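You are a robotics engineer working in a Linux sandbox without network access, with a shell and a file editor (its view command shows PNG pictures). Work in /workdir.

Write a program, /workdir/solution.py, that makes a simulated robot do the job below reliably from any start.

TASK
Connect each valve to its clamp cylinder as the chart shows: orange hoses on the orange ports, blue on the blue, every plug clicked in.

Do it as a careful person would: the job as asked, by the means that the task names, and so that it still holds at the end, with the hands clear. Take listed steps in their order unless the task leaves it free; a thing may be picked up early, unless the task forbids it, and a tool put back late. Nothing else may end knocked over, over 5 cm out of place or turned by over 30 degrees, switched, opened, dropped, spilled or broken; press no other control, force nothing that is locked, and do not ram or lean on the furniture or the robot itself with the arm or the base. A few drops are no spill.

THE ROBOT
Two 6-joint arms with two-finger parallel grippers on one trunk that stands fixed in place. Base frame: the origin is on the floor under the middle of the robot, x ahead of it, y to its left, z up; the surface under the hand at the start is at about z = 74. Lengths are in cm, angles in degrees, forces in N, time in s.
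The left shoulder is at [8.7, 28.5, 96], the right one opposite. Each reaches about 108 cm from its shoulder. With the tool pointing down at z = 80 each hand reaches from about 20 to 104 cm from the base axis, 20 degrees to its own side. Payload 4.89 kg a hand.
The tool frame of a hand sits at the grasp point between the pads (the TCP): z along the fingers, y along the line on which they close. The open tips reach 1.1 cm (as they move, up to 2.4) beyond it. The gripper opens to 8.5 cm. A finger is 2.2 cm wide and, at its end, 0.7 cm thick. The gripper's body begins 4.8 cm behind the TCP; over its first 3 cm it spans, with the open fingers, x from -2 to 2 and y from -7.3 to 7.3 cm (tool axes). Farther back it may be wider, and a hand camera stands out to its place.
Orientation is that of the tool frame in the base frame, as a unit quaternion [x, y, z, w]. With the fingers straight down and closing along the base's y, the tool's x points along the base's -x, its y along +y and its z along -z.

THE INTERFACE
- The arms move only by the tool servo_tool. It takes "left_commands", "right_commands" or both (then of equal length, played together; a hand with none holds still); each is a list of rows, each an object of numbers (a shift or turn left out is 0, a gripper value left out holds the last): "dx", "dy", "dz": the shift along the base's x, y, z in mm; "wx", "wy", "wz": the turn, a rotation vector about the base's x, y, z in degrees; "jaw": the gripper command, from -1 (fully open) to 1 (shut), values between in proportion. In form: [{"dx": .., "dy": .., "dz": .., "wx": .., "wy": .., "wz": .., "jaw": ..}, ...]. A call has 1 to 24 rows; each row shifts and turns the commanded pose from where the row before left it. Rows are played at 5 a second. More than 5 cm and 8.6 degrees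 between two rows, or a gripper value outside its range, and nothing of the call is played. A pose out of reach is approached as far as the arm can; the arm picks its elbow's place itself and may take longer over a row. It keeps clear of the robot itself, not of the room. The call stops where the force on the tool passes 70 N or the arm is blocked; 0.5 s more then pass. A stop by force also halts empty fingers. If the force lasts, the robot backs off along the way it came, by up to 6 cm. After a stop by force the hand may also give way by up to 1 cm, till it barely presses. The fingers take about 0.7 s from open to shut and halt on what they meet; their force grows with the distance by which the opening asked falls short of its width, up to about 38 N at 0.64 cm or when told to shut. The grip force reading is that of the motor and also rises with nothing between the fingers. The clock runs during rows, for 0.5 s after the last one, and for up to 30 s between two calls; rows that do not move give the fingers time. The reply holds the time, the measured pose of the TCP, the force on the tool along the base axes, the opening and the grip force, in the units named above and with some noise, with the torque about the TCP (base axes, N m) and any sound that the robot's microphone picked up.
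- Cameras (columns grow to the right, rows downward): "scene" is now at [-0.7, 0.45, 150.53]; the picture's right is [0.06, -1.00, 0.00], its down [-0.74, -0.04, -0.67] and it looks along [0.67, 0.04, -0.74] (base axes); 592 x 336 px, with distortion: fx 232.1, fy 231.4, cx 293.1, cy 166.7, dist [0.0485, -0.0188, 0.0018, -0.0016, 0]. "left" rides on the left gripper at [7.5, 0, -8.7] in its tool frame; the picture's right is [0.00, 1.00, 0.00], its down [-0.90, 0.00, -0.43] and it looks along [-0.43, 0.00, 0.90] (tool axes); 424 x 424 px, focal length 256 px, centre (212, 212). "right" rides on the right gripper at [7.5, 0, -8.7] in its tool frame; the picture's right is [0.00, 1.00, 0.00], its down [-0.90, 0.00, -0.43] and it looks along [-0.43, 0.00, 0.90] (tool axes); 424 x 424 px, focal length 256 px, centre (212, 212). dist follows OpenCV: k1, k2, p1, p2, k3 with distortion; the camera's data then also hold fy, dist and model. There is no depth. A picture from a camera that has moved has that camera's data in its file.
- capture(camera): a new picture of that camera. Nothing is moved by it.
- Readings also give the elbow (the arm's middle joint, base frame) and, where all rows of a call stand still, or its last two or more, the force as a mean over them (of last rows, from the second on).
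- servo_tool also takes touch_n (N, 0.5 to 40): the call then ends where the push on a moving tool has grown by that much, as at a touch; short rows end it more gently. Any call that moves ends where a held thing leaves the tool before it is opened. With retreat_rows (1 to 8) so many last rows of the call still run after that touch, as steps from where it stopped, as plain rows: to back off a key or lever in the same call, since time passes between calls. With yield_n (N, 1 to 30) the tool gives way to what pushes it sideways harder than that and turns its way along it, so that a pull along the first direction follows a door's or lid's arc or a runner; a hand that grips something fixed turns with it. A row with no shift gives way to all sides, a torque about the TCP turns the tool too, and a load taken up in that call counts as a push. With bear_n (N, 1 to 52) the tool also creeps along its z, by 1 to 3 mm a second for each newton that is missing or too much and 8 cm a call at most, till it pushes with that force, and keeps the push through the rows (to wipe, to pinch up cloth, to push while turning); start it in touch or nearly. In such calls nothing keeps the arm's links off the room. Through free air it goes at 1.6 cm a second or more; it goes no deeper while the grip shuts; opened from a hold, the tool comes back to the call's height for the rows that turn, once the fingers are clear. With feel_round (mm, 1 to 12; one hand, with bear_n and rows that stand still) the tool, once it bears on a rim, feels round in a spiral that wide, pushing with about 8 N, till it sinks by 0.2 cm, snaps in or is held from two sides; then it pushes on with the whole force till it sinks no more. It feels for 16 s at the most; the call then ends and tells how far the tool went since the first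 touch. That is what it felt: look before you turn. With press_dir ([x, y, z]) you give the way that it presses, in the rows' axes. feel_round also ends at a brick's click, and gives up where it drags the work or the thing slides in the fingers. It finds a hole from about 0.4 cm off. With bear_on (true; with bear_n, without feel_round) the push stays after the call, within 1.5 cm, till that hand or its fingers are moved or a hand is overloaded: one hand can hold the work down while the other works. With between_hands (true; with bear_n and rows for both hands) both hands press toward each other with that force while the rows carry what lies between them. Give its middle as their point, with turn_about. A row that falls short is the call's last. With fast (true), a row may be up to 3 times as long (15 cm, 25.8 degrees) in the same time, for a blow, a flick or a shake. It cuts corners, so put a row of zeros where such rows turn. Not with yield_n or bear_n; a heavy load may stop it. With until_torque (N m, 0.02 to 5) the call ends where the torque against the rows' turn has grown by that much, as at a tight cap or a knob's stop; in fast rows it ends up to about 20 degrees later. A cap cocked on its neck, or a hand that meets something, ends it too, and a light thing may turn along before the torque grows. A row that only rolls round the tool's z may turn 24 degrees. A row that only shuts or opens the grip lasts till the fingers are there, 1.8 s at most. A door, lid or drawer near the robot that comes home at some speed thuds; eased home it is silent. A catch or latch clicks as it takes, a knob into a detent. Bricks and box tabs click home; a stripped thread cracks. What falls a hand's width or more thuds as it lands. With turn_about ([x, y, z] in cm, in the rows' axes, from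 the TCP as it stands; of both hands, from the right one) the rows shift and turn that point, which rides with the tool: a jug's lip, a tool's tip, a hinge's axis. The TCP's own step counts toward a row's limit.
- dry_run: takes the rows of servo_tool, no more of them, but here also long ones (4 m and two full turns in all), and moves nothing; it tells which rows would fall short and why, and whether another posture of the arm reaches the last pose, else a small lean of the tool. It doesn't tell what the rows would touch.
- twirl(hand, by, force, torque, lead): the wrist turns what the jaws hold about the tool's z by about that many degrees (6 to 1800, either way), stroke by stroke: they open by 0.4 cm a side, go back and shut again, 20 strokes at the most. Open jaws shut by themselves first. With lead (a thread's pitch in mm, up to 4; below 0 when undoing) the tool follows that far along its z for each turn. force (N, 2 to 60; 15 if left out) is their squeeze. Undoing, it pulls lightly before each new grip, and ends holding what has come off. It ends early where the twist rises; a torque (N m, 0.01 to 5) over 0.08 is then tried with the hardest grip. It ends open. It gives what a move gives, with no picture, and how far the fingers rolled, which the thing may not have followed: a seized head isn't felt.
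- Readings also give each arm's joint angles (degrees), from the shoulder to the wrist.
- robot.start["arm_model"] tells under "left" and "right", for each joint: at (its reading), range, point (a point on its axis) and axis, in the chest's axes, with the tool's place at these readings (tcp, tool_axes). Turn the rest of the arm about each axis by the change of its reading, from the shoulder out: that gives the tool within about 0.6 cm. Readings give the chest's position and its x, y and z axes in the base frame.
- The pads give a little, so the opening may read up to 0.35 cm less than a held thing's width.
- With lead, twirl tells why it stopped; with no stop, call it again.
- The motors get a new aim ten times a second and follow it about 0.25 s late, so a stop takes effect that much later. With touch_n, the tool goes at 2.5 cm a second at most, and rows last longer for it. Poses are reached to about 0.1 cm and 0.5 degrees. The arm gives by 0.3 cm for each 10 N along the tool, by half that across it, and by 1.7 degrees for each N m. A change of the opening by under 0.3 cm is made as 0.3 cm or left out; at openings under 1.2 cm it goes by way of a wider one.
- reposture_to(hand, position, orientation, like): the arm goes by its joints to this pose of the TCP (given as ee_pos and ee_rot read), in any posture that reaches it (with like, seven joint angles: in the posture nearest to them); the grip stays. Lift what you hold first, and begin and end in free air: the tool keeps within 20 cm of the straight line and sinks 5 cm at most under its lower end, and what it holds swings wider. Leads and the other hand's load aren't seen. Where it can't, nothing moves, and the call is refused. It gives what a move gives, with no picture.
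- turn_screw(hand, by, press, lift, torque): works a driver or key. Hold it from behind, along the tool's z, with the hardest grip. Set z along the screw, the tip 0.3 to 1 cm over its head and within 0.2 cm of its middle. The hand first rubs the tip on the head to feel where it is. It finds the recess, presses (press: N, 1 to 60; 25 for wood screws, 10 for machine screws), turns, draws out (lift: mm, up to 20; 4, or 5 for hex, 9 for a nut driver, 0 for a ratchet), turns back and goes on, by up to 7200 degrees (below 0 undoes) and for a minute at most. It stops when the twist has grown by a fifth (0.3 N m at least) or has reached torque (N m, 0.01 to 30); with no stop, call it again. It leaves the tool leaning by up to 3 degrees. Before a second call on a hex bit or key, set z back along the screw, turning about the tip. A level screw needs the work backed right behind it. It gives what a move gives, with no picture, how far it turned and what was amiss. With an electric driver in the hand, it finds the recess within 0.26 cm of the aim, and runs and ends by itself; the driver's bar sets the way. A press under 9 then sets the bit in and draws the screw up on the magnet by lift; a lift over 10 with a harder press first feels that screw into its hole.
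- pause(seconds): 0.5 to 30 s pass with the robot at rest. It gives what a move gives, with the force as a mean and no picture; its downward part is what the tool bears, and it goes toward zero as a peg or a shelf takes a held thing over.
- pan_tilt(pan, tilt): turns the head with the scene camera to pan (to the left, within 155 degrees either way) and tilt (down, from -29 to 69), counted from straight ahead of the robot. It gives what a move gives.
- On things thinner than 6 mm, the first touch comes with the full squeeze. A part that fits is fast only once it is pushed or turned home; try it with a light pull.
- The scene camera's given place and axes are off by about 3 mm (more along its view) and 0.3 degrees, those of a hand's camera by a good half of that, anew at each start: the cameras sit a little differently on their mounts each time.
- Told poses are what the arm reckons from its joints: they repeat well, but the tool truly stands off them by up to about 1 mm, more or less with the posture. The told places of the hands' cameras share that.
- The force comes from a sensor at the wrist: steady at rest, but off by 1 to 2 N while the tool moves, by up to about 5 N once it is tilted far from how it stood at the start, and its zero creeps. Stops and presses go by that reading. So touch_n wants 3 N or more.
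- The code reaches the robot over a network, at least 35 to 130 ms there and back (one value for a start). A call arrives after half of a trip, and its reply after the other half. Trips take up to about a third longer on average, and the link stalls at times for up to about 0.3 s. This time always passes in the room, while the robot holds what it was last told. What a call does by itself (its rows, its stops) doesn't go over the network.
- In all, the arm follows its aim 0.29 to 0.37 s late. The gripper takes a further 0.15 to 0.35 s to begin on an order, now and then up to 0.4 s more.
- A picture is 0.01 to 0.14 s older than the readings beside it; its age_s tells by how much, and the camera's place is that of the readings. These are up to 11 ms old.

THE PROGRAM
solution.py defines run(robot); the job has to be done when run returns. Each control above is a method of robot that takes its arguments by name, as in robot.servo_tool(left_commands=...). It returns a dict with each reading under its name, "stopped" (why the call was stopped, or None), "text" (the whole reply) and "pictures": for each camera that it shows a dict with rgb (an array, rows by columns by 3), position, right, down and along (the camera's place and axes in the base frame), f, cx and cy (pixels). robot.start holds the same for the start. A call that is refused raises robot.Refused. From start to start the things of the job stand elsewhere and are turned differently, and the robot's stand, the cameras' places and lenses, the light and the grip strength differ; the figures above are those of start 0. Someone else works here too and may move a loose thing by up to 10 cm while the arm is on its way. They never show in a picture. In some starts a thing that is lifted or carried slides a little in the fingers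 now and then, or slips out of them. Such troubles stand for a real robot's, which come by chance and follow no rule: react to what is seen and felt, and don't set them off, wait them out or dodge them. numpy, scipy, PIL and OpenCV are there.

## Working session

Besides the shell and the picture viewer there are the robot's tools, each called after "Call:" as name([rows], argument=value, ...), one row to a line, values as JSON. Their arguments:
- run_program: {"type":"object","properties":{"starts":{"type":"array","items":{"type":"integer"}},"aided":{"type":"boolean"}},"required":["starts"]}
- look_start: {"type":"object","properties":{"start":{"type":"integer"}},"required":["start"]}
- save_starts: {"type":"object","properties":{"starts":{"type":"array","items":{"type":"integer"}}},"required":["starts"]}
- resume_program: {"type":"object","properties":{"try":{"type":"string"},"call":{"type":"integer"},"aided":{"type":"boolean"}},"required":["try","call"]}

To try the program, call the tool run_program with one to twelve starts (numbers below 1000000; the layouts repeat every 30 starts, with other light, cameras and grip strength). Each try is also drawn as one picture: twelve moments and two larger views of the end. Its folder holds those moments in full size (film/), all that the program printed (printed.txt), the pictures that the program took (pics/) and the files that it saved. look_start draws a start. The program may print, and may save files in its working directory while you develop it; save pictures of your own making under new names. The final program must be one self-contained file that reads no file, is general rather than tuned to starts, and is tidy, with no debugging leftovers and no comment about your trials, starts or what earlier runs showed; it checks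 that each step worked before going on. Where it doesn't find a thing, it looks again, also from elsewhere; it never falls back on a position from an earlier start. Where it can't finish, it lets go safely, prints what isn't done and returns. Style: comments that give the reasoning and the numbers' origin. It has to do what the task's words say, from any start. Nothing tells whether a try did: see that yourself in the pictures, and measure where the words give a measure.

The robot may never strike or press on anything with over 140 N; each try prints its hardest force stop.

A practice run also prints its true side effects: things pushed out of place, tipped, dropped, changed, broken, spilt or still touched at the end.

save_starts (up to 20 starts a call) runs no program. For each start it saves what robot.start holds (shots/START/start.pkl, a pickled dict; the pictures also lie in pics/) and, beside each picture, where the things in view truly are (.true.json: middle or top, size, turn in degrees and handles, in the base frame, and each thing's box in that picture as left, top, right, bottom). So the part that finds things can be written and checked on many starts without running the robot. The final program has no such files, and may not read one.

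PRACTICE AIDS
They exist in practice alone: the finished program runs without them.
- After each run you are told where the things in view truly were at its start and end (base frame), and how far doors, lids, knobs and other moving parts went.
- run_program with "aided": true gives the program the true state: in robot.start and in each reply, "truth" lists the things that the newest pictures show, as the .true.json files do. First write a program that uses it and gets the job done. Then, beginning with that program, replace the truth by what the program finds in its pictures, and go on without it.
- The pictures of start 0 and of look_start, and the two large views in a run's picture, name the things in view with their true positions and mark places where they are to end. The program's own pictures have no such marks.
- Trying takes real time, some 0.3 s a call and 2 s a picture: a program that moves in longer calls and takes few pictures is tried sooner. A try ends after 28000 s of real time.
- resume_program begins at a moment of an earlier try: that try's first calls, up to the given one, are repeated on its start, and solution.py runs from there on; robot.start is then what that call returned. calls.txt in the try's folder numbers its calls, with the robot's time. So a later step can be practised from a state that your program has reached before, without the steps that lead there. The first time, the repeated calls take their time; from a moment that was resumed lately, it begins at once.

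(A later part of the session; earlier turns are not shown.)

```bash
cd /workdir && wc -l src/*.py && cat src/g_job.py
```

```text
  164 src/a_geometry.py
  201 src/b_arms.py
   99 src/c_view.py
  216 src/d_vision.py
   76 src/e_bench.py
  161 src/f_plan.py
  577 src/g_job.py
   14 src/x_data.py
  118 src/y_debug.py
   33 src/z_faults.py
 1659 total
# ---------------------------------------------------------------- the job
CARRY = TABLE + 18               # a plug's tip at this height lets the other hang clear of the rig
AIRING = TABLE + 33              # and at this height even if the hose hangs straight down
FRONT = -33                      # along the rig's x: room for both hands between the robot and the rig
CLICK = ("snap", "click")        # what the microphone may call a plug's latching
PATIENCE = 14                    # troubles in a row, with no hose put on, before the job is given up

# Where to try for a port's hole: (toward the gripper, across). The hole takes a tip from 0.2 cm off.
# The pads fix a plug across their plane but not within it, so the search runs mostly that way.
# It is centred 0.1 beyond the port: measured on seated plugs, a tip is that much nearer to the gripper
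# than reckoned.
PROBES = np.array([(0, 0), (-0.25, 0), (0.25, 0), (0, 0.22), (0, -0.22), (-0.5, 0), (0.5, 0)]) - (0.1, 0)

# A way to hand the free plug over: the holder's lean, the free plug's bearing from the held one,
# the taker's lean, and a cost for awkward postures and for the twist that this will leave in the hose.
Layout = namedtuple("Layout", "holder_lean bearing taker_lean cost")
Pick = namedtuple("Pick", "cost item hand grasp way_out")


def lean_of(pose):
    return azimuth_of(-pose.R[:, 2])


class Job(Driver):
    def __init__(self, robot):
        super().__init__(robot)
        self.room = None
        self.order = None
        self.loose = []              # the plugs last seen on the bench
        self.colour = None           # of the hose in hand
        self.ends = {}               # where each hand is to put its end of that
        self.at_ports = False        # whether the hands are on their way there, or there
        self.inspected = False       # whether the rig has been looked over since it was last touched
        self.flat_grip_holds = True  # whether the shallow grip from the bench is still trusted for plugging in
        # What has been tried for the present hose; each try makes a like one less likely.
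        self.tried_grasps, self.tried_layouts, self.failed_ends = [], [], []

    def holders(self):
        return [hand for hand in self.hands if hand.grip is not None]

    def done(self):
        """The hoses that are on."""
        return frozenset(hose for hose, ports in enumerate(self.order.ports) if self.room.seated.issuperset(ports))

    def destinations(self):
        return [choice for choice in self.order.choices(self.done(), self.failed_ends) if choice[0] < np.inf]

    # ------------------------------------------------------------ places for the hands
    def over(self, hand, x, y, height):
        """The hand with its camera looking straight down on that place of the rig's frame."""
        return camera_pose(self.room.at(x, y, TABLE + height), -90 * hand.side, -CAMERA_TILT)

    def home(self, hand):
        """Where a hand waits: over the hoses of its own side, all of them in its view."""
        return self.over(hand, -17, 41 * hand.side, 39)

    def front(self, hand, grip, z=CARRY):
        """Off the rig's near corner, from where a held plug is brought to the hand-over."""
        return upright(grip, self.room.at(FRONT, 26 * hand.side, z), 90 * hand.side)

    def go_home(self, hands):
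        low = {hand: self.pose(hand).at_height(ARCH_TOP) for hand in hands if self.pose(hand).p[2] < ARCH_TOP - 3}
        if low:
            self.move_toward(low)
        self.move({hand: self.home(hand) for hand in hands}, jaw=OPEN)

    def let_go(self, hands, gap):
        """Opens the fingers and draws back along them, through the space that the gripper has
        taken up, till it is clear of the hoses on the rig."""
        for hand in hands:
            hand.grip = None
        self.open_to(hands, gap)
        self.move_toward({hand: self.pose(hand).backed(4) for hand in hands}, step=1.5)
        goals = {}
        for hand in hands:
            for distance in range(4, 30, 2):
                goals[hand] = self.pose(hand).backed(distance)
                if self.room.clear_of_arches(goals[hand]):
                    break
        self.move_toward(goals, step=2.0)

    # ------------------------------------------------------------ rig and chart
    def find_rig(self):
        rig = spot_rig(View(self.robot.start["pictures"]["scene"]))
        for pan, tilt in ((0, 45), (20, 50), (-20, 50), (0, 60)):
            if rig is None:
                self.move({hand: camera_pose((55, 55 * hand.side, 115), -90 * hand.side, -CAMERA_TILT)
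                           for hand in self.hands})
                self.note(self.robot.pan_tilt(pan=pan, tilt=tilt))
                rig = spot_rig(self.picture("scene"))
        if rig is None:
            raise Trouble("the rig was not found")
        self.room = Room(rig)
        self.go_home(self.hands)
        found = [self.measure_rig(hand) for hand in (self.right, self.left)]
        self.room = Room(rig_pose(*np.mean([rig.p for rig in found], 0),
                                  np.mean([azimuth_of(rig.R[:, 0]) for rig in found])))

    def measure_rig(self, hand):
        """The rig's pose as a hand's camera sees it, and that camera's true place. An error along
        its view shows, from straight above, as one of the ports' height."""
        for x, y, height in ((-12, 7, 31), (-16, 12, 34), (-8, 12, 28)):
            self.move({hand: self.over(hand, x, y * hand.side, height)})
            view = self.picture(hand.name)
            skew = finger_skew(view)
            view.position -= skew * view.axes[0]
            rough = spot_rig(view)
            if rough is not None:
                rig, seen = fit_rig(view, rough, 0.5, 1.0, (5, 3, 2))
                if np.sum(seen > 0.6) >= 8:
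                    hand.lens_shift = np.array([-skew, 0, rig.p[2] - TABLE - PORT_HEIGHT])
                    if hand is self.right:
                        self.go_home([hand])
                    return rig.at_height(TABLE + PORT_HEIGHT)
        raise Trouble("the rig's ports could not be made out")

    def find_links(self):
        for spot in ((-20, 0, 24), (-26, 7, 26), (-26, -7, 26), (-16, 0, 22)):
            # The camera looks level, so that the chart lies in the half of the picture that has no fingers.
            self.move({self.left: camera_pose(self.room.rig.place(spot), self.room.yaw + 180, 62)})
            chart = read_chart(self.look(self.left), self.room.rig)
            if chart is not None:
                links, middle = chart
                print("The chart shows", ", ".join(f"V{v + 1} to C{c + 1}" for v, c in enumerate(links)))
                self.room.chart = (middle - CHART_HALF, middle + CHART_HALF)
                self.order = Order(self.room, self.hands, links)
                return self.go_home([self.left])
        raise Trouble("the chart could not be read")

    # ------------------------------------------------------------ taking a plug
    def can_reach(self, hand, *poses):
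        other = self.other(hand)
        return self.room.can_go({hand: poses, other: [self.pose(other)]}, margin=0) and self.would_reach(hand, *poses)

    def measure(self, hand, plug, within, ready, opening):
        """A plug's pose from two pictures with no turn between them. The first is taken from aside
        and from so far back that the fingers hide nothing, the second from the pose ready(plug).
        Where the plug doesn't stand out from what is behind it, a step aside helps."""
        away = np.sign(dot(ready(plug).R[:, 1], ready(plug).p - self.pose(self.other(hand)).p))
        views = []
        for steps in (((-3, 7, -7), (-3, -7, -7), (-3, 4, -7), (-3, -4, -7)),
                      ((0, 0, 0), (0, -2.5, -1), (-2.5, 0, -1), (0, 2.5, -1))):
            poses = [Pose(ready(plug).place(np.multiply(step, (1, away, 1))), ready(plug).R) for step in steps]
            for pose in islice((pose for pose in poses if self.can_reach(hand, pose)), 2 + 2 * len(views)):
                self.move({hand: pose}, jaw=opening)
                view = self.look(hand)
                found = plug_near(view, self.colour, plug, 2.5 if views else within)
                if found and views:
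                    found = fit_plug(views + [view], self.colour, found, 0.7, 15, (8, 4, 2, 2))
                if found:
                    break
            else:
                raise NotSeen("the plug is not where it should be")
            views, plug = views + [view], found
        return plug

    def take(self, hand, guess, within, aim, side, way_in, opening):
        """Measures a plug and grips it as near as can be to `aim`, with the gripper toward `side`.
        The hand comes in along `way_in` (tool frame)."""
        def ready(plug):
            pose = pose_for(aim, plug, side)
            return Pose(pose.place(way_in), pose.R)

        plug = self.measure(hand, guess, within, ready, opening)
        pose = pose_for(aim, plug, side)
        # The pads' lowest corner keeps 0.1 over the bench, whose height is known better than the plug's.
        corners = pose.place([(x * PAD_HALF, y * opening / 2, PAD_END) for x, y in product((1, -1), repeat=2)])
        pose = pose.shifted(max(0, TABLE + 0.1 - corners[:, 2].min()) * UP)
        if not self.can_reach(hand, ready(plug), pose):
            raise NotSeen("the plug is out of reach where it is")
        self.move({hand: Pose(pose.place(0.6 * np.array(way_in)), pose.R)})
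        self.close_in(hand, pose, opening)
        grip = plug.seen_from(self.pose(hand))
        self.shut(hand)
        # The pads bring the plug into their middle plane and leave it as it was within that plane.
        hand.grip, hand.hang = Plug(grip.centre * (1, 0, 1), unit(grip.axis * (1, 0, 1))), USUAL_HANG

    def close_in(self, hand, pose, opening):
        """The last stretch. A finger that lands on a neighbouring plug sweeps that aside and tries again."""
        for sweep in (5.0, 6.5):
            try:
                return self.move({hand: pose}, step=0.4, touch_n=5)
            except Blocked:
                self.move({hand: self.pose(hand).shifted(0.2 * UP)})
                self.open_to([hand], sweep)
                self.open_to([hand], opening)
        return self.move({hand: pose}, step=0.4, touch_n=10)

    def shut(self, hand):
        self.open_to([hand], 0)
        if not self.holds(hand):
            raise Trouble("the fingers shut on no plug")

    # ------------------------------------------------------------ from the bench
    def ways_out(self, hand, grasp, plug):
        """Routes that lift a lying plug, turn it tip down well away from the rig, and bring it to the front."""
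        x, y, _ = self.room.rig.local(plug.tip)
        pose = pose_for(grasp.grip, plug, grasp.side)
        flank = self.room.at(np.clip(x, -20, -12), hand.side * max(hand.side * y, 32), CARRY)
        # A steep grip may have to turn the plug right round, so it first lifts the whole hose.
        lifted = pose.shifted(10 * UP - 3 * plug.axis if grasp.sure else 22 * UP - max(plug.tip[0] - 80, 0) * toward(0))
        return [[lifted, upright(grasp.grip, flank, lean), self.front(hand, grasp.grip)] for lean in (180, 90 * hand.side)]

    def choose(self):
        """The best Pick among the loose plugs, costed from the best that the order allows; or None."""
        destinations, later = self.destinations(), {}
        for (cost, hose, ends), hand, side in product(destinations, self.hands, (1, -1)):
            cost += min(layout.cost for layout in self.layouts(hand, 90 * side, ends)) - destinations[0][0]
            later[hose % 2, hand, side] = min(later.get((hose % 2, hand, side), np.inf), cost)
        options = []
        for item in self.loose:
            # A hose that lies across another is best taken first, and one under another last.
            # One that lies on the rig has to go before others are put on over it.
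            lie = -2 * item.crosses if item.whole else 1 + 4 * item.crosses
            behind = self.room.rig.local(item.plug.centre - 12 * item.plug.axis)
            lie -= 30 * (box_distance(behind, RIG_LOW, RIG_HIGH) == 0)
            for grasp, hand in product(grasps(item), self.hands):
                again = sum(np.exp(-np.linalg.norm(item.plug.centre - centre) / 3) * (5 + 4 * (style == grasp.style))
                            for centre, style in self.tried_grasps)
                if (item.colour, hand, item.side) in later:
                    options.append(Pick(later[item.colour, hand, item.side] + lie + grasp.cost + again,
                                        item, hand, grasp, None))
        for option in sorted(options, key=lambda option: option.cost):
            hand, grasp, plug = option.hand, option.grasp, option.item.plug
            pose, other = pose_for(grasp.grip, plug, grasp.side), self.other(hand)
            for way_out in self.ways_out(hand, grasp, plug):
                route = [self.home(hand), pose.shifted(4 * UP).backed(7), pose] + way_out
                if self.room.can_go({hand: route, other: [self.home(other)]}) and self.would_reach(hand, *route[1:]):
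                    return option._replace(way_out=way_out)
        return None

    def search(self):
        """Chooses from what the waiting hands see; if that is nothing good, also from what they see elsewhere."""
        self.loose = [item for hand in self.hands for item in survey_bench(self.look(hand), self.room.rig)]
        choice = self.choose()
        for (x, y), hand in product(((-38, 18), (0, 41), (-36, 45), (-17, 56), (-17, 28)), self.hands):
            pose = self.over(hand, x, y * hand.side, 39)
            if (choice is None or choice.cost > 9) and self.room.can_go({hand: [self.home(hand), pose]}):
                self.move({hand: pose})
                self.loose += [new for new in survey_bench(self.look(hand), self.room.rig)
                               if all(np.linalg.norm(new.plug.centre - old.plug.centre) > 1 for old in self.loose)]
                self.go_home([hand])
                choice = self.choose()
        if choice is None:
            raise Trouble("no loose hose is in reach")
        return choice

    def pick(self):
        _, item, hand, grasp, way_out = self.search()
        self.colour, self.tried_layouts = item.colour, []
        self.tried_grasps.append((item.plug.centre, grasp.style))
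        self.loose = [other for other in self.loose
                      if other.colour != item.colour or np.linalg.norm(other.plug.centre - item.plug.centre) > 6]
        way_in = 4 * grasp.side @ pose_for(grasp.grip, item.plug, grasp.side).R
        self.take(hand, item.plug, 2.0, grasp.grip, grasp.side, way_in, grasp.opening)
< truncated lines 268-312 >
...(grip, self.room.way_in(ends[hand])[stage], self.room.yaw + ends[hand].lean)
                 for hand, grip in grips.items()} for stage in range(3)]

    def plan_hand_over(self, holder):
        """Settles where the hose is to go. Gives a layout, the moves that lead to it, and the free plug's place."""
        taker, hang = self.other(holder), holder.hang
        now = {hand: self.pose(hand) for hand in self.hands}
        grips, fresh = {hand: hand.grip for hand in self.hands}, dict.fromkeys(self.hands, HANGING_GRIP)
        tried = [layout.taker_lean for layout in self.tried_layouts if layout]
        options = [(cost + layout.cost + 2 * tried.count(layout.taker_lean), ends, layout)
                   for cost, hose, ends in self.destinations() if hose % 2 == self.colour
                   for layout in self.layouts(holder, holder.turn, ends)]
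        for _, ends, layout in sorted(options, key=lambda option: option[0]):
            for rise, x, y in product((0, 5), (FRONT, FRONT + 4, FRONT - 4), (0, 6, -6)):
                # However the hose hangs, its free plug is taken at the usual height.
                height = CARRY + rise + USUAL_HANG.centre[2] - hang.centre[2]
                tip = self.room.at(x, y, height) - hang.centre[0] / 2 * toward(layout.bearing)
                free, side = hang.carried_by(Pose(standing(tip).centre, yawed(layout.bearing))), toward(layout.taker_lean)
                held, taking = upright(holder.grip, tip, layout.holder_lean), pose_for(HANGING_GRIP, free, side)
                if taker.grip is None:
                    moves, leaving = [{holder: held, taker: now[taker]}], now[taker]
                else:
                    there = {holder: held, taker: pose_for(taker.grip, free, side)}
                    moves, leaving = [self.spread(there, grips), there], there[taker].backed(8)
                taken = {holder: upright(HANGING_GRIP, tip, layout.holder_lean), taker: taking}
                onward = [taken, self.spread(taken, fresh), self.ways_in(ends, fresh)[0]]
                if (self.room.can_go({holder: [held], taker: [leaving, taking.backed(12), taking]})
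                        and all(self.room.can_go({hand: [poses[hand] for poses in route] for hand in self.hands})
                                for route in ([now] + moves, onward))):
                    self.ends = ends
                    return layout, moves, free
        raise Trouble("there is no room to hand the hose over")

    def find_hang(self, holder):
        """A hose that has kinked or twisted hangs its own way: it is held high and looked at from three sides."""
        taker, views = self.other(holder), []
        self.move({holder: upright(holder.grip, self.room.at(FRONT, 6 * holder.side, AIRING), 90 * holder.side)}, step=3.0)
        held = self.held(holder)
        for azimuth in 90 * taker.side + np.array([0, -20, 20]):
            # From level with the held plug, all that hangs lower is in the free half of the picture.
            pose = camera_pose(held.centre + 34 * toward(azimuth), azimuth, 58)
            if self.can_reach(taker, self.pose(taker), pose):
                self.move({taker: pose})
                views.append(self.look(taker))
        self.go_home([taker])
        for plug in plugs_in_space(views, self.colour, held.centre - 10 * UP):
            offset = plug.centre - held.centre
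            # One that has stuck beside the holder's fingers can't be taken.
            if np.linalg.norm(offset) > 6 and np.linalg.norm(offset[:2]) < 16 and plug.centre[2] > TABLE + 3:
                bearing = azimuth_of(offset)
                holder.turn = lean_of(self.pose(holder)) - bearing
                holder.hang = plug.seen_from(Pose(held.centre, yawed(bearing)))
                return True
        return False

    def hand_over(self, holder):
        """The other hand takes the plug that hangs free. If it holds that plug badly, it first lets go of it."""
        taker = self.other(holder)
        if len(self.tried_layouts) > 3 or not (holder.hang or self.find_hang(holder)):
            return self.free_hands()
        self.tried_layouts.append(None)
        layout, moves, free = self.plan_hand_over(holder)
        self.tried_layouts[-1] = layout
        for goals in moves:
            self.move(goals)
        if taker.grip is not None:
            self.let_go([taker], 4.0)
        try:
            self.take(taker, free, 6.0, HANGING_GRIP, toward(layout.taker_lean), (0, 0, -5), 4.0)
        except NotSeen:
            holder.hang = None
            raise
        taker.turn, taker.sure = layout.taker_lean - layout.bearing - 180, True
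        self.tried_layouts = []

    # ------------------------------------------------------------ onto the ports
    def press(self, hand, rows, **options):
        """Plays rows that press down. Unless they are stopped, the arm stays sprung, and the
        0.33 mm by which it has given for each newton are taken back."""
        if not self.play({hand: rows}, **options):
            self.play({hand: [{"dz": 0.33 * float(self.reading(hand, "wrist_force")[2])}]})

    def find_hole(self, hand, port, lean):
        """Feels for the hole with a push that can't shift the plug in the pads, which hold from 30 N up.
        The tip stops level with the port's top on the rim, and at least 0.6 lower at the seal."""
        for along, across in PROBES:
            aim = port + along * toward(lean) + across * toward(lean + 90)
            self.move({hand: upright(hand.grip, aim + 0.5 * UP, lean)}, step=1.0)
            self.press(hand, [{"dz": -1.7}] * 20, touch_n=19)
            if self.held(hand).tip[2] < port[2] - 0.3:
                return True
            self.lift_out(hand, port)
        return False

    def push_home(self, hand):
        """Tells whether the plug has clicked. That takes about 22 N, and hoses that lean on the gripper
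        up to 6 N more. A plug that jams, as it may if it stands a little askew, is rocked about its
        tip by 3 degrees each way under that push."""
        rocking = [{axis: turn} for axis in ("wx", "wy") for turn in (1.5, 1.5, -1.5, -1.5, -1.5, -1.5, 1.5, 1.5)]
        about_tip = (self.pose(hand).R @ hand.grip.tip).tolist()
        for rows, options in (([{"dz": -1.7}] * 24, {"touch_n": 30}),
                              (rocking, {"bear_n": 31, "press_dir": [0, 0, -1], "turn_about": about_tip})):
            if self.heard(*CLICK):
                return True
            self.press(hand, rows, **options)
        return self.heard(*CLICK)

    def lift_out(self, hand, port):
        """Straight up, till the tip is clear of the port. A latched or jammed plug springs the arm first."""
        for _ in range(3):
            if self.held(hand).tip[2] < port[2] + 0.5:
                self.move_toward({hand: self.pose(hand).shifted((port[2] + 1 - self.held(hand).tip[2]) * UP)}, step=0.5)

    def find_port(self, hand, index):
        """The port as this hand's camera sees it from close by. The same camera has measured the
        plug, so that its errors, and the arm's, fall out."""
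        rig, seen = fit_rig(self.look(hand), self.room.rig, 0.2, 0.05, (5, 3, 2))
        return (rig if seen[index] > 0.3 else self.room.rig).place(PORTS[index])

    def plug_in(self, hand, end, port):
        self.heard(*CLICK)           # forgets any earlier click
        if self.find_hole(hand, port, self.room.yaw + end.lean) and self.push_home(hand):
            return self.room.seated.add(end.port)
        # Either the plug has shifted in the fingers or a hose is in the way; the next try allows for both.
        hand.sure = self.flat_grip_holds = False
        self.failed_ends.append((hand, end))
        raise Trouble("the plug did not click in")

    def connect(self):
        grips = {hand: hand.grip for hand in self.hands}
        high, entry, over = self.ways_in(self.ends, grips)
        self.at_ports, self.inspected = True, False
        try:
            self.move(self.spread({hand: self.pose(hand) for hand in self.hands}, grips))
            self.move(high)
            self.move(entry, step=2.5)
            if any(end.run for end in self.ends.values()):
                self.move(over, step=1.5)
        except Blocked:
            self.failed_ends += self.ends.items()
            raise
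        ports = {hand: self.find_port(hand, end.port) for hand, end in self.ends.items()}
        # The shallower grip is the likelier to need changing, which is easier while no plug is in.
        for hand in sorted(self.hands, key=lambda hand: hand.grip.centre[0]):
            self.plug_in(hand, self.ends[hand], ports[hand])
        self.tried_grasps, self.failed_ends, self.at_ports = [], [], False
        self.let_go(self.hands, 2.7)
        self.go_home(self.hands)

    # ------------------------------------------------------------ checking and mending
    def inspect(self):
        """Looks at the rig from one side after another, till every plug that has clicked in has been
        seen in its place. Any other has been pulled out again."""
        unseen = set(self.room.seated)
        for hand, azimuths in ((self.left, (160, 130, 95, 180)), (self.right, (200, 230, 265, 185))):
            for azimuth in azimuths:
                pose = camera_pose(self.room.at(-8, 0, TABLE + 33) + 23 * toward(self.room.yaw + azimuth),
                                   self.room.yaw + azimuth, 26)
                if unseen and self.can_reach(hand, self.pose(hand), pose):
                    self.move({hand: pose})
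                    view = self.look(hand)
                    unseen = {port for port in unseen if not shows_seated(view, port % 2, self.room.port(port))}
            self.go_home([hand])
        self.room.seated -= unseen
        self.inspected = True

    def unplug(self, port):
        """Takes hold of a hose by the plug that is still in, coming in the way a gripper leaves."""
        ways = [(cost, hand, end) for hand in self.hands for end, cost
                in zip(self.order.ends[hand, port], self.order.costs(hand, port, self.done(), self.failed_ends))]
        _, hand, end = min(ways, key=lambda way: way[0])
        self.failed_ends.append((hand, end))
        pose = upright(HANGING_GRIP, self.room.way_in(end)[-1], self.room.yaw + end.lean)
        self.move({hand: pose.backed(24)}, jaw=3.2)
        self.move({hand: pose.backed(5)}, step=2.0)
        self.move({hand: pose}, step=0.4, touch_n=12)
        self.shut(hand)
        hand.grip, hand.hang, hand.sure = HANGING_GRIP, None, True
        self.colour, self.ends, self.tried_layouts, self.at_ports = port % 2, {hand: end}, [], True
        self.recover()

    def recover(self):
        """Brings the hands to where a next step can begin: empty ones home, the others clear of the rig."""
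        # A hose that has left one hand but is fast at that end can't be carried off by the other.
        tied = self.at_ports and any(hand.grip is None and end.port in self.room.seated for hand, end in self.ends.items())
        empty = [hand for hand in self.hands
                 if (hand.grip is None or tied) and np.linalg.norm(self.pose(hand).p - self.home(hand).p) > 2]
        if empty:
            self.let_go(empty, 3.2)
            self.go_home(empty)
        if self.at_ports and self.holders():
            self.leave_ports(self.holders())
        self.at_ports = False

    def leave_ports(self, holders):
        """Pulls out what has been plugged in and goes back the way it came."""
        for hand in holders:
            self.lift_out(hand, self.room.port(self.ends[hand].port))
            self.room.seated.discard(self.ends[hand].port)
        for goals in self.ways_in(self.ends, {hand: hand.grip for hand in holders})[::-1]:
            if any(goal.p[2] > self.pose(hand).p[2] for hand, goal in goals.items()):
                self.move_toward(goals, step=2.0)
        if len(holders) == 1:
            # The free plug hangs lower and has to clear the arches too.
            self.move_toward({holders[0]: self.pose(holders[0]).shifted(14 * UP)}, step=2.0)
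            self.move({holders[0]: self.front(holders[0], holders[0].grip, ARCH_TOP + 14)}, step=3.0)
        elif all(hand.sure for hand in holders):
            self.left.sure = False       # handing over anew also plans the way anew

    def free_hands(self):
        """Lays down the hose in hand."""
        holders = self.holders()
        if len(holders) == 2:
            for z in (ARCH_TOP, TABLE + 1.5):
                self.move({hand: upright(hand.grip, self.room.at(FRONT, 9 * hand.side, z), 90 * hand.side)
                           for hand in holders})
            self.let_go(holders, 4.0)
            self.go_home(holders)
        elif holders:
            self.set_down(holders[0])

    # ------------------------------------------------------------ step by step
    def step(self):
        holders, done = self.holders(), self.done()
        unsure = [hand for hand in holders if not hand.sure]
        half_on = self.room.seated.difference(*(self.order.ports[hose] for hose in done))
        if len(holders) == 1:
            self.hand_over(holders[0])
        elif unsure:
            self.hand_over(self.other(unsure[0]))
        elif holders:
            self.connect()
        elif self.heard("pop") or len(done) == 8:
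            self.inspect()
        elif half_on:
            self.unplug(min(half_on))
        else:
            self.pick()

    def work(self):
        """Each step is chosen from what the hands hold and what is on the rig, so after any trouble the
        job goes on from there. Steps that end well but lead nowhere are counted too."""
        most, troubles, steps, orderly = 0, 0, 0, True
        while not (len(self.done()) == 8 and self.inspected and orderly) and troubles < PATIENCE and steps < 4 * PATIENCE:
            try:
                if orderly:
                    self.step()
                else:
                    self.recover()
                orderly = True
            except Trouble as trouble:
                print(f"Trouble: {trouble}")
                troubles, orderly = troubles + 1, False
            steps += 1
            if len(self.done()) > most:
                most, troubles, steps = len(self.done()), 0, 0


def run(robot):
    job = Job(robot)
    try:
        job.find_rig()
        job.find_links()
    except Trouble as trouble:
        print(f"No hose is connected: {trouble}")
        return
    job.work()
    try:
        job.recover()
        job.free_hands()
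    except Trouble as trouble:
        print(f"Trouble: {trouble}")
        for hand in job.hands:
            hand.grip = None
        job.open_to(job.hands, 4.0)
    missing = [f"{COLOUR_NAMES[valve % 2]} V{valve // 2 + 1} to C{cylinder // 2 - 3}"
               for valve, cylinder in job.order.ports if valve not in job.done()]
    print("Not connected: " + ", ".join(missing) if missing else "All eight hoses are on, every plug clicked in.")
```

```bash
cd /workdir && cat src/f_plan.py
```

```text
# ---------------------------------------------------------------- room to move, and the order of the hoses
ARCH_TOP = TABLE + 25            # no hose between two ports stands higher
MARGIN = 1.0                     # kept round the spheres that stand for the arm
# The ways in which a hand may lean over a port, as azimuths from the rig's x.
LEANS = {"left": np.arange(45, 196, 15), "right": np.arange(165, 316, 15)}
# Spheres round the fingers, the gap between them, and the nose of the plug that they hold (tool frame).
FINGERS = np.array([(0, 1.0, 1.3, 1.1), (0, -1.0, 1.3, 1.1), (0, 1.6, -1.5, 1.5), (0, -1.6, -1.5, 1.5),
                    (0, 0, -4, 2.2), (1.4, 0, 3.3, 0.7)])
RUNS = (0, 4, 8)                 # how far from the port it may come down, to pass under an arch
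SPAN = 26                        # the widest that the plugs are drawn apart; the hose is 35 long

End = namedtuple("End", "port lean run")     # where a hand puts its end of a hose, and how


def upright(grip, tip, lean):
    """The tool pose that holds a plug tip down at that point."""
    return pose_for(grip, standing(tip), toward(lean))


def arch(a, b):
    """Points on a hose between two ports: half an ellipse, 35 cm long, from the plugs' tops."""
    t = np.linspace(0, np.pi, 36)[:, None]
    height = np.sqrt(max(2 * (35 / np.pi) ** 2 - dot(a - b, a - b) / 4, 0))
    return (a + b) / 2 + np.cos(t) * (a - b) / 2 + (PLUG_TOP + height * np.sin(t)) * UP


class Room:
    """What stands on the bench, and whether the arms keep clear of it and of each other."""

    def __init__(self, rig):
        self.rig = rig
        self.yaw = azimuth_of(rig.R[:, 0])
        self.chart = (-30, 30)   # its extent along the rig's y; until it is read, all that it may be
        self.seated = set()      # ports whose plug has clicked in

    def port(self, index):
        return self.rig.place(PORTS[index])

    def at(self, x, y, z):
        """The point at x and y of the rig's frame and at the base's height z."""
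        return self.rig.place((x, y, z - self.rig.p[2]))

    def way_in(self, end):
        """A plug's tip on its way: over the arches, where it turns in, over the port, and home."""
        port = self.port(end.port)
        entry = port + end.run * toward(self.yaw + end.lean) + (2.5 + 0.5 * end.run) * UP
        return [np.r_[entry[:2], ARCH_TOP], entry, port + 2.5 * UP, port - SEAT_DEPTH * UP]

    def clearance(self, centres, arches):
        """How far spheres stay from bench, rig and chart, and if asked from the hoses on the rig."""
        local = self.rig.local(centres)
        lean = Rotation.from_euler("y", CHART_LEAN, degrees=True).as_matrix()
        gaps = [centres[..., 2] - TABLE, box_distance(local, RIG_LOW, RIG_HIGH),
                box_distance((local - (CHART_BEHIND, 0, -PORT_HEIGHT)) @ lean,
                             (0, self.chart[0], 0), (10, self.chart[1], CHART_HEIGHT))]
        if arches and self.seated:
            gaps.append(self.from_arches(centres, list(self.seated)))
        return (np.min(gaps, 0) - RADII).min()

    def from_arches(self, points, ports):
        ends = PORTS[ports]
        return box_distance(self.rig.local(points), ends.min(0), np.r_[ends.max(0)[:2], ARCH_TOP - self.rig.p[2]])

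    def clear_of_arches(self, pose, margin=MARGIN):
        """Whether a gripper keeps that far from the space over all the ports."""
        parts = np.r_[FINGERS, GRIPPER]
        return (self.from_arches(pose.place(parts[:, :3]), list(range(16))) - parts[:, 3]).min() > margin

    def can_go(self, routes, margin=MARGIN):
        """Whether {hand: poses} can be gone through; two routes are gone in step."""
        spheres = []
        for hand, poses in routes.items():
            slack, centres = hand.sweep(*poses)
            if slack < 0 or self.clearance(centres, True) < margin:
                return False
            spheres.append(centres)
        return len(spheres) < 2 or gap_between(*spheres) > margin


def gap_between(first, second):
    """The least gap between two arms' spheres, moment by moment."""
    distances = np.linalg.norm(first[..., :, None, :] - second[..., None, :, :], axis=-1)
    return (distances - RADII[:, None] - RADII).min((-3, -2, -1))


class Order:
    """Which hose goes on next, by which hand at which end, and coming from where.

    A gripper that comes down on a hose already there may bend it for good or trap it over the port,
    so the order is the one that keeps the grippers clearest of them, within the arms' easy reach.
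    With 256 sets of finished hoses, the least cost still to come is simply worked out for every set.
    """

    def __init__(self, room, hands, links):
        self.hands = hands
        # A hose is named by its valve's port.
        self.ports = [(k, 8 + 2 * links[k // 2] + k % 2) for k in range(8)]
        arches = np.array([arch(*map(room.port, ports)) for ports in self.ports])
        self.ends, self.strain, self.overlap, spheres, entries = {}, {}, {}, {}, {}
        for key in product(hands, range(16)):
            hand, port = key
            self.ends[key] = [End(port, lean, run) for lean, run in product(LEANS[hand.name], RUNS)]
            self.strain[key], self.overlap[key], spheres[key] = map(np.array, zip(*(
                self.rate(room, hand, end, arches) for end in self.ends[key])))
            entries[key] = np.array([room.way_in(end)[0] for end in self.ends[key]])
        self.crowding = {}
        for ports in self.ports + [ports[::-1] for ports in self.ports]:
            first, second = zip(hands, ports)
            gaps = np.array([gap_between(a[::2], spheres[second][:, ::2]) for a in spheres[first]])
            span = np.linalg.norm(entries[first][:, None] - entries[second], axis=-1)
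            self.crowding[ports] = np.where((gaps < MARGIN) | (span > SPAN), np.inf, np.maximum(5 - gaps, 0) ** 2 / 4)
        self.to_come = {frozenset(range(8)): 0.0}
        for count in range(7, -1, -1):
            for done in map(frozenset, combinations(range(8), count)):
                self.to_come[done] = self.choices(done)[0][0]

    def rate(self, room, hand, end, arches):
        """The cost of a way onto a port in itself, and for each hose that may be there by then."""
        poses = [upright(HANGING_GRIP, tip, room.yaw + end.lean) for tip in room.way_in(end)]
        poses.append(poses[-1].backed(24))
        slack, centres = hand.sweep(*poses, samples=5)
        if slack < 0 or room.clearance(centres, False) < MARGIN:
            return np.inf, np.zeros(8), centres
        # A gripper that leans under its own hose hooks it on the way out.
        far_end = sum(next(ports for ports in self.ports if end.port in ports)) - end.port
        under = max(75 - angle_between(PORTS[far_end] - PORTS[end.port], toward(end.lean)), 0)
        strain = ((max(25 - slack, 0) / 12) ** 2 + (under / 12) ** 2
                  + ((wrap(end.lean - 180) * hand.side + 45) / 90) ** 2 + end.run / 20)
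        places = np.concatenate([np.linspace(a.p, b.p, 5) for a, b in zip(poses, poses[1:])])
        spheres = np.concatenate([places[:, None] + FINGERS[:, :3] @ poses[0].R.T, centres], 1)
        gaps = np.linalg.norm(arches[:, :, None, None] - spheres, axis=-1) - np.r_[FINGERS[:, 3], RADII]
        # An arch's top may stand 2.5 cm off its plane and gives way easily; near its plugs it does neither.
        # The farther from the seat it is met, the farther it is pushed.
        height = (arches[..., 2] - arches[:, :1, 2])[..., None] / 12
        met = np.clip((0.7 + 1.8 * height - gaps.min(-1)) / (1.2 + 2.8 * height), 0, 1) ** 2
        far = np.linalg.norm(places - poses[-2].p, axis=1)
        return strain, (met * (1 + far / 8) * (1 + 4 * np.exp(-3 * height))).max(2).sum(1) / 2, centres

    def costs(self, hand, port, done, failed=()):
        """Of each way onto a port. Ways like the (hand, End) that have `failed` cost more."""
        costs = self.strain[hand, port] + self.overlap[hand, port][:, list(done)].sum(1)
        for its_hand, its in failed:
            if (its_hand, its.port) == (hand, port):
                costs += [3 * max(1 - abs(end.lean - its.lean) / 40, 0) * (1 + (end.run == its.run))
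                          for end in self.ends[hand, port]]
        return costs

    def choices(self, done, failed=()):
        """(cost, hose, {hand: End}) for each hose still to do and both ways round, the best first."""
        choices = []
        for hose in set(range(8)) - done:
            for ports in (self.ports[hose], self.ports[hose][::-1]):
                keys = list(zip(self.hands, ports))
                first, second = (self.costs(*key, done, failed) for key in keys)
                cost = first[:, None] + second + self.crowding[ports]
                picks = np.unravel_index(cost.argmin(), cost.shape)
                choices.append((cost.min() + self.to_come[done | {hose}], hose,
                                {key[0]: self.ends[key][k] for key, k in zip(keys, picks)}))
        return sorted(choices, key=lambda choice: choice[0])
```

```bash
cd /workdir && sed -n 255,318p src/g_job.py; cat src/e_bench.py
```

```text
        self.take(hand, item.plug, 2.0, grasp.grip, grasp.side, way_in, grasp.opening)
        hand.turn, hand.sure = 90 * item.side, grasp.sure and self.flat_grip_holds
        for pose in way_out:
            self.move({hand: pose})

    def set_down(self, hand):
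        """Lays the hose on the freest place at the hand's side, drawn out so that it lies open.
        It will be picked up by its other plug, which may suit better."""
        def crowding(x):
            place = self.room.at(x, 32 * hand.side, TABLE)
            return sum(np.exp(-np.linalg.norm(item.plug.centre - 7 * item.plug.axis - place) / 5) for item in self.loose)

        for x, heading in product(sorted(range(-36, 0, 4), key=crowding), (-90, 90)):
            plug = Plug(self.room.at(x, 25 * hand.side, TABLE + 1.6), toward(heading * hand.side))
            pose = pose_for(hand.grip, plug, UP)
            route = [self.front(hand, hand.grip, AIRING), pose.shifted(26 * UP - 14 * plug.axis), pose]
            if self.room.can_go({hand: route}) and self.would_reach(hand, *route):
                for pose in route:
                    self.move({hand: pose}, step=3.0)
                self.tried_grasps.append((plug.centre, None))
                self.let_go([hand], 4.0)
                return self.go_home([hand])
        raise Trouble("there is no place to lay the hose down")

    # ------------------------------------------------------------ from hand to hand
    def layouts(self, holder, turn, ends):
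        last_bearing = azimuth_of(PORTS[ends[self.left].port] - PORTS[ends[self.right].port])
        last_bearing = 90 + wrap(last_bearing - 90)
        for across, taker_turn in product(range(180, -1, -45), (0, 90, -90, 45, -45)):
            # `across` leads from the right hand's plug to the left hand's.
            bearing = across if holder is self.right else across + 180
            leans = {holder: (bearing + turn) % 360, self.other(holder): (bearing + taker_turn) % 360}
            if 180 <= leans[self.right] <= 315 and 45 <= leans[self.left] <= 180:
                twist = sum(ends[hand].lean - leans[hand] for hand in self.hands) - 2 * (last_bearing - across)
                awkward = sum((wrap(leans[hand] - 112 * hand.side) / 90) ** 2 for hand in self.hands)
                yield Layout(leans[holder], bearing, leans[self.other(holder)], (twist / 150) ** 2 + awkward)

    def spread(self, poses, grips):
        """The plugs of those poses upright over the arches' height, drawn 15 cm apart so that the hands can turn."""
        left, right = (grips[hand].carried_by(poses[hand]).tip * (1, 1, 0) for hand in self.hands)
        return {hand: upright(grips[hand], (left + right) / 2 + 7.5 * hand.side * unit(left - right) + ARCH_TOP * UP,
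                              lean_of(poses[hand])) for hand in self.hands}

    def ways_in(self, ends, grips):
        """The hands' poses over the arches, where they turn in, and over the ports."""
        return [{hand: upright(grip, self.room.way_in(ends[hand])[stage], self.room.yaw + ends[hand].lean)
                 for hand, grip in grips.items()} for stage in range(3)]

    def plan_hand_over(self, holder):
        """Settles where the hose is to go. Gives a layout, the moves that lead to it, and the free plug's place."""
        taker, hang = self.other(holder), holder.hang
        now = {hand: self.pose(hand) for hand in self.hands}
        grips, fresh = {hand: hand.grip for hand in self.hands}, dict.fromkeys(self.hands, HANGING_GRIP)
        tried = [layout.taker_lean for layout in self.tried_layouts if layout]
        options = [(cost + layout.cost + 2 * tried.count(layout.taker_lean), ends, layout)
                   for cost, hose, ends in self.destinations() if hose % 2 == self.colour
                   for layout in self.layouts(holder, holder.turn, ends)]
        for _, ends, layout in sorted(options, key=lambda option: option[0]):
            for rise, x, y in product((0, 5), (FRONT, FRONT + 4, FRONT - 4), (0, 6, -6)):
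                # However the hose hangs, its free plug is taken at the usual height.
                height = CARRY + rise + USUAL_HANG.centre[2] - hang.centre[2]
                tip = self.room.at(x, y, height) - hang.centre[0] / 2 * toward(layout.bearing)
                free, side = hang.carried_by(Pose(standing(tip).centre, yawed(layout.bearing))), toward(layout.taker_lean)
                held, taking = upright(holder.grip, tip, layout.holder_lean), pose_for(HANGING_GRIP, free, side)
# ---------------------------------------------------------------- hoses on the bench
# A plug on the bench. side: +1 if its hose bends off to the plug's right, else -1.
# whole: its hose shows unbroken up to the other plug, so nothing lies on it.
# crosses: its hose touches one of the other colour. clutter: points on the things round it.
Loose = namedtuple("Loose", "plug colour side whole crosses clutter")
Grasp = namedtuple("Grasp", "cost grip side opening sure style")


def plug_surface(plug):
    """Points on the upper half of a lying plug: ferrule, sleeve and collar, nose."""
    along = np.arange(-2, TIP_AHEAD + 0.1, 0.2)
    radius = np.select([along < -SLEEVE_HALF, along < 2], [0.45, SLEEVE_RADIUS], 0.3)
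    turns = np.radians(np.arange(0, 181, 20))[:, None]
    ring = np.cos(turns) * unit(np.cross(plug.axis, UP)) + np.sin(turns) * UP
    return (plug.centre + along[:, None, None] * plug.axis + radius[:, None, None] * ring).reshape(-1, 3)


def survey_bench(view, rig):
    """The plugs that lie in a view from above."""
    masks = [(shade > COLOURED).astype(np.uint8) for shade in view.colour]
    labels = [cv2.connectedComponents(mask)[1] for mask in masks]

    def on_bench(mask):
        rays = view.rays(np.argwhere(mask)[:, ::-1])
        return view.position + rays * (TABLE + 0.7 - view.position[2]) / rays[:, 2:]

    found, hoses = [], masks[0] | masks[1]
    for colour in (ORANGE, BLUE):
        for guess in spot_plugs(view, colour, (TABLE + SLEEVE_RADIUS) * UP, UP, toward(np.arange(0, 360, 5.0))):
            plug = fit_plug([view], colour, guess, (0.3, 0.3, 0.1), (6, 3), (3, 2))
            # A plug that stands on a port looks much like one that lies on the bench behind it.
            off_ports = np.cross(rig.place(PORTS) + 2 * UP - view.position, unit(guess.centre - view.position))
            if plug is not None and np.linalg.norm(off_ports, axis=1).min() > 2.5:
                stub = view.project(plug.centre - np.linspace(2.2, 3.2, 6)[:, None] * plug.axis)
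                found.append((plug, colour, int(view.sample(labels[colour].astype(np.float32), stub.round()).max())))
                outline = cv2.convexHull(view.project(plug_surface(plug)).round().astype(np.int32))
                cv2.fillPoly(hoses, [outline], 0)
                cv2.polylines(hoses, [outline], True, 0, 5)
    # Next to its plug, or across another, a hose's top is 1.1 over the bench.
    hose_tops = on_bench(hoses) + 0.4 * UP
    loose = []
    for plug, colour, label in found:
        hose = (labels[colour] == label) & (label > 0)
        others = [other for other in found if other[0] is not plug]
        # The bend tells the side; the other plug doesn't, as the legs may lie crossed.
        course = on_bench(hose) - plug.centre
        behind = -dot(course, plug.axis)
        bend = course[behind > 0.7 * behind.max(initial=0)]
        clutter = np.vstack([hose_tops] + [plug_surface(other[0]) for other in others])
        loose.append(Loose(plug, colour, 1 if dot(bend, np.cross(plug.axis, UP)).sum() > 0 else -1,
                           label > 0 and any(other[1:] == (colour, label) for other in others),
                           bool((cv2.dilate(hose.astype(np.uint8), np.ones((7, 7))) & masks[1 - colour]).any()),
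                           clutter[np.linalg.norm(clutter - plug.centre, axis=1) < 6]))
    return loose


def grasps(item):
    """Ways to grip a lying plug. A flat grip along the plug will also do for plugging it in. A steep
    one needs less room and suits a plug that points any way, but has to be changed afterwards.
    Rolled sideways by 12 degrees, it has only 0.4 of the plug's side but reaches 5 cm farther."""
    for style in ((36, 0, 0), (42, 0, 0), (70, 0, 0), (70, 1, 0), (-70, 0, 0), (-70, 1, 0), (78, 0, 12), (78, 0, -12)):
        slant, ahead, roll = style
        # A plug's axis is 0.8 over the bench and the pads' corner 0.1.
        grip = grip_for(slant, SLEEVE_RADIUS - 0.1, ahead)
        side = Rotation.from_rotvec(roll * item.plug.axis, degrees=True).apply(UP)
        x, y, z = pose_for(grip, item.plug, side).local(item.clutter).T
        # The play on each side of a finger that comes down between the plug and the nearest thing.
        # A finger is 0.7 thick at its pad's end and twice that from 1 cm farther back.
        pad, back = ((np.abs(y[(np.abs(x) < PAD_HALF + 0.2) & (z < end + 0.2)]).min(initial=5) - SLEEVE_RADIUS - thick) / 2
                     for thick, end in ((0.7, PAD_END), (1.4, PAD_END - 1)))
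        opening = 2 * (SLEEVE_RADIUS + np.clip(back, 0.25, 0.4 if roll else 0.8))
        sure = 0 < slant < 45
        cramp = (max(0.45 - pad, 0) / 0.2) ** 2 + 2 * np.clip(1 - back / 0.3, 0, 1)
        yield Grasp(cramp + abs(slant - 36) / 100 + ahead + abs(roll) / 6 + 3 * (not sure), grip, side, opening, sure, style)
```

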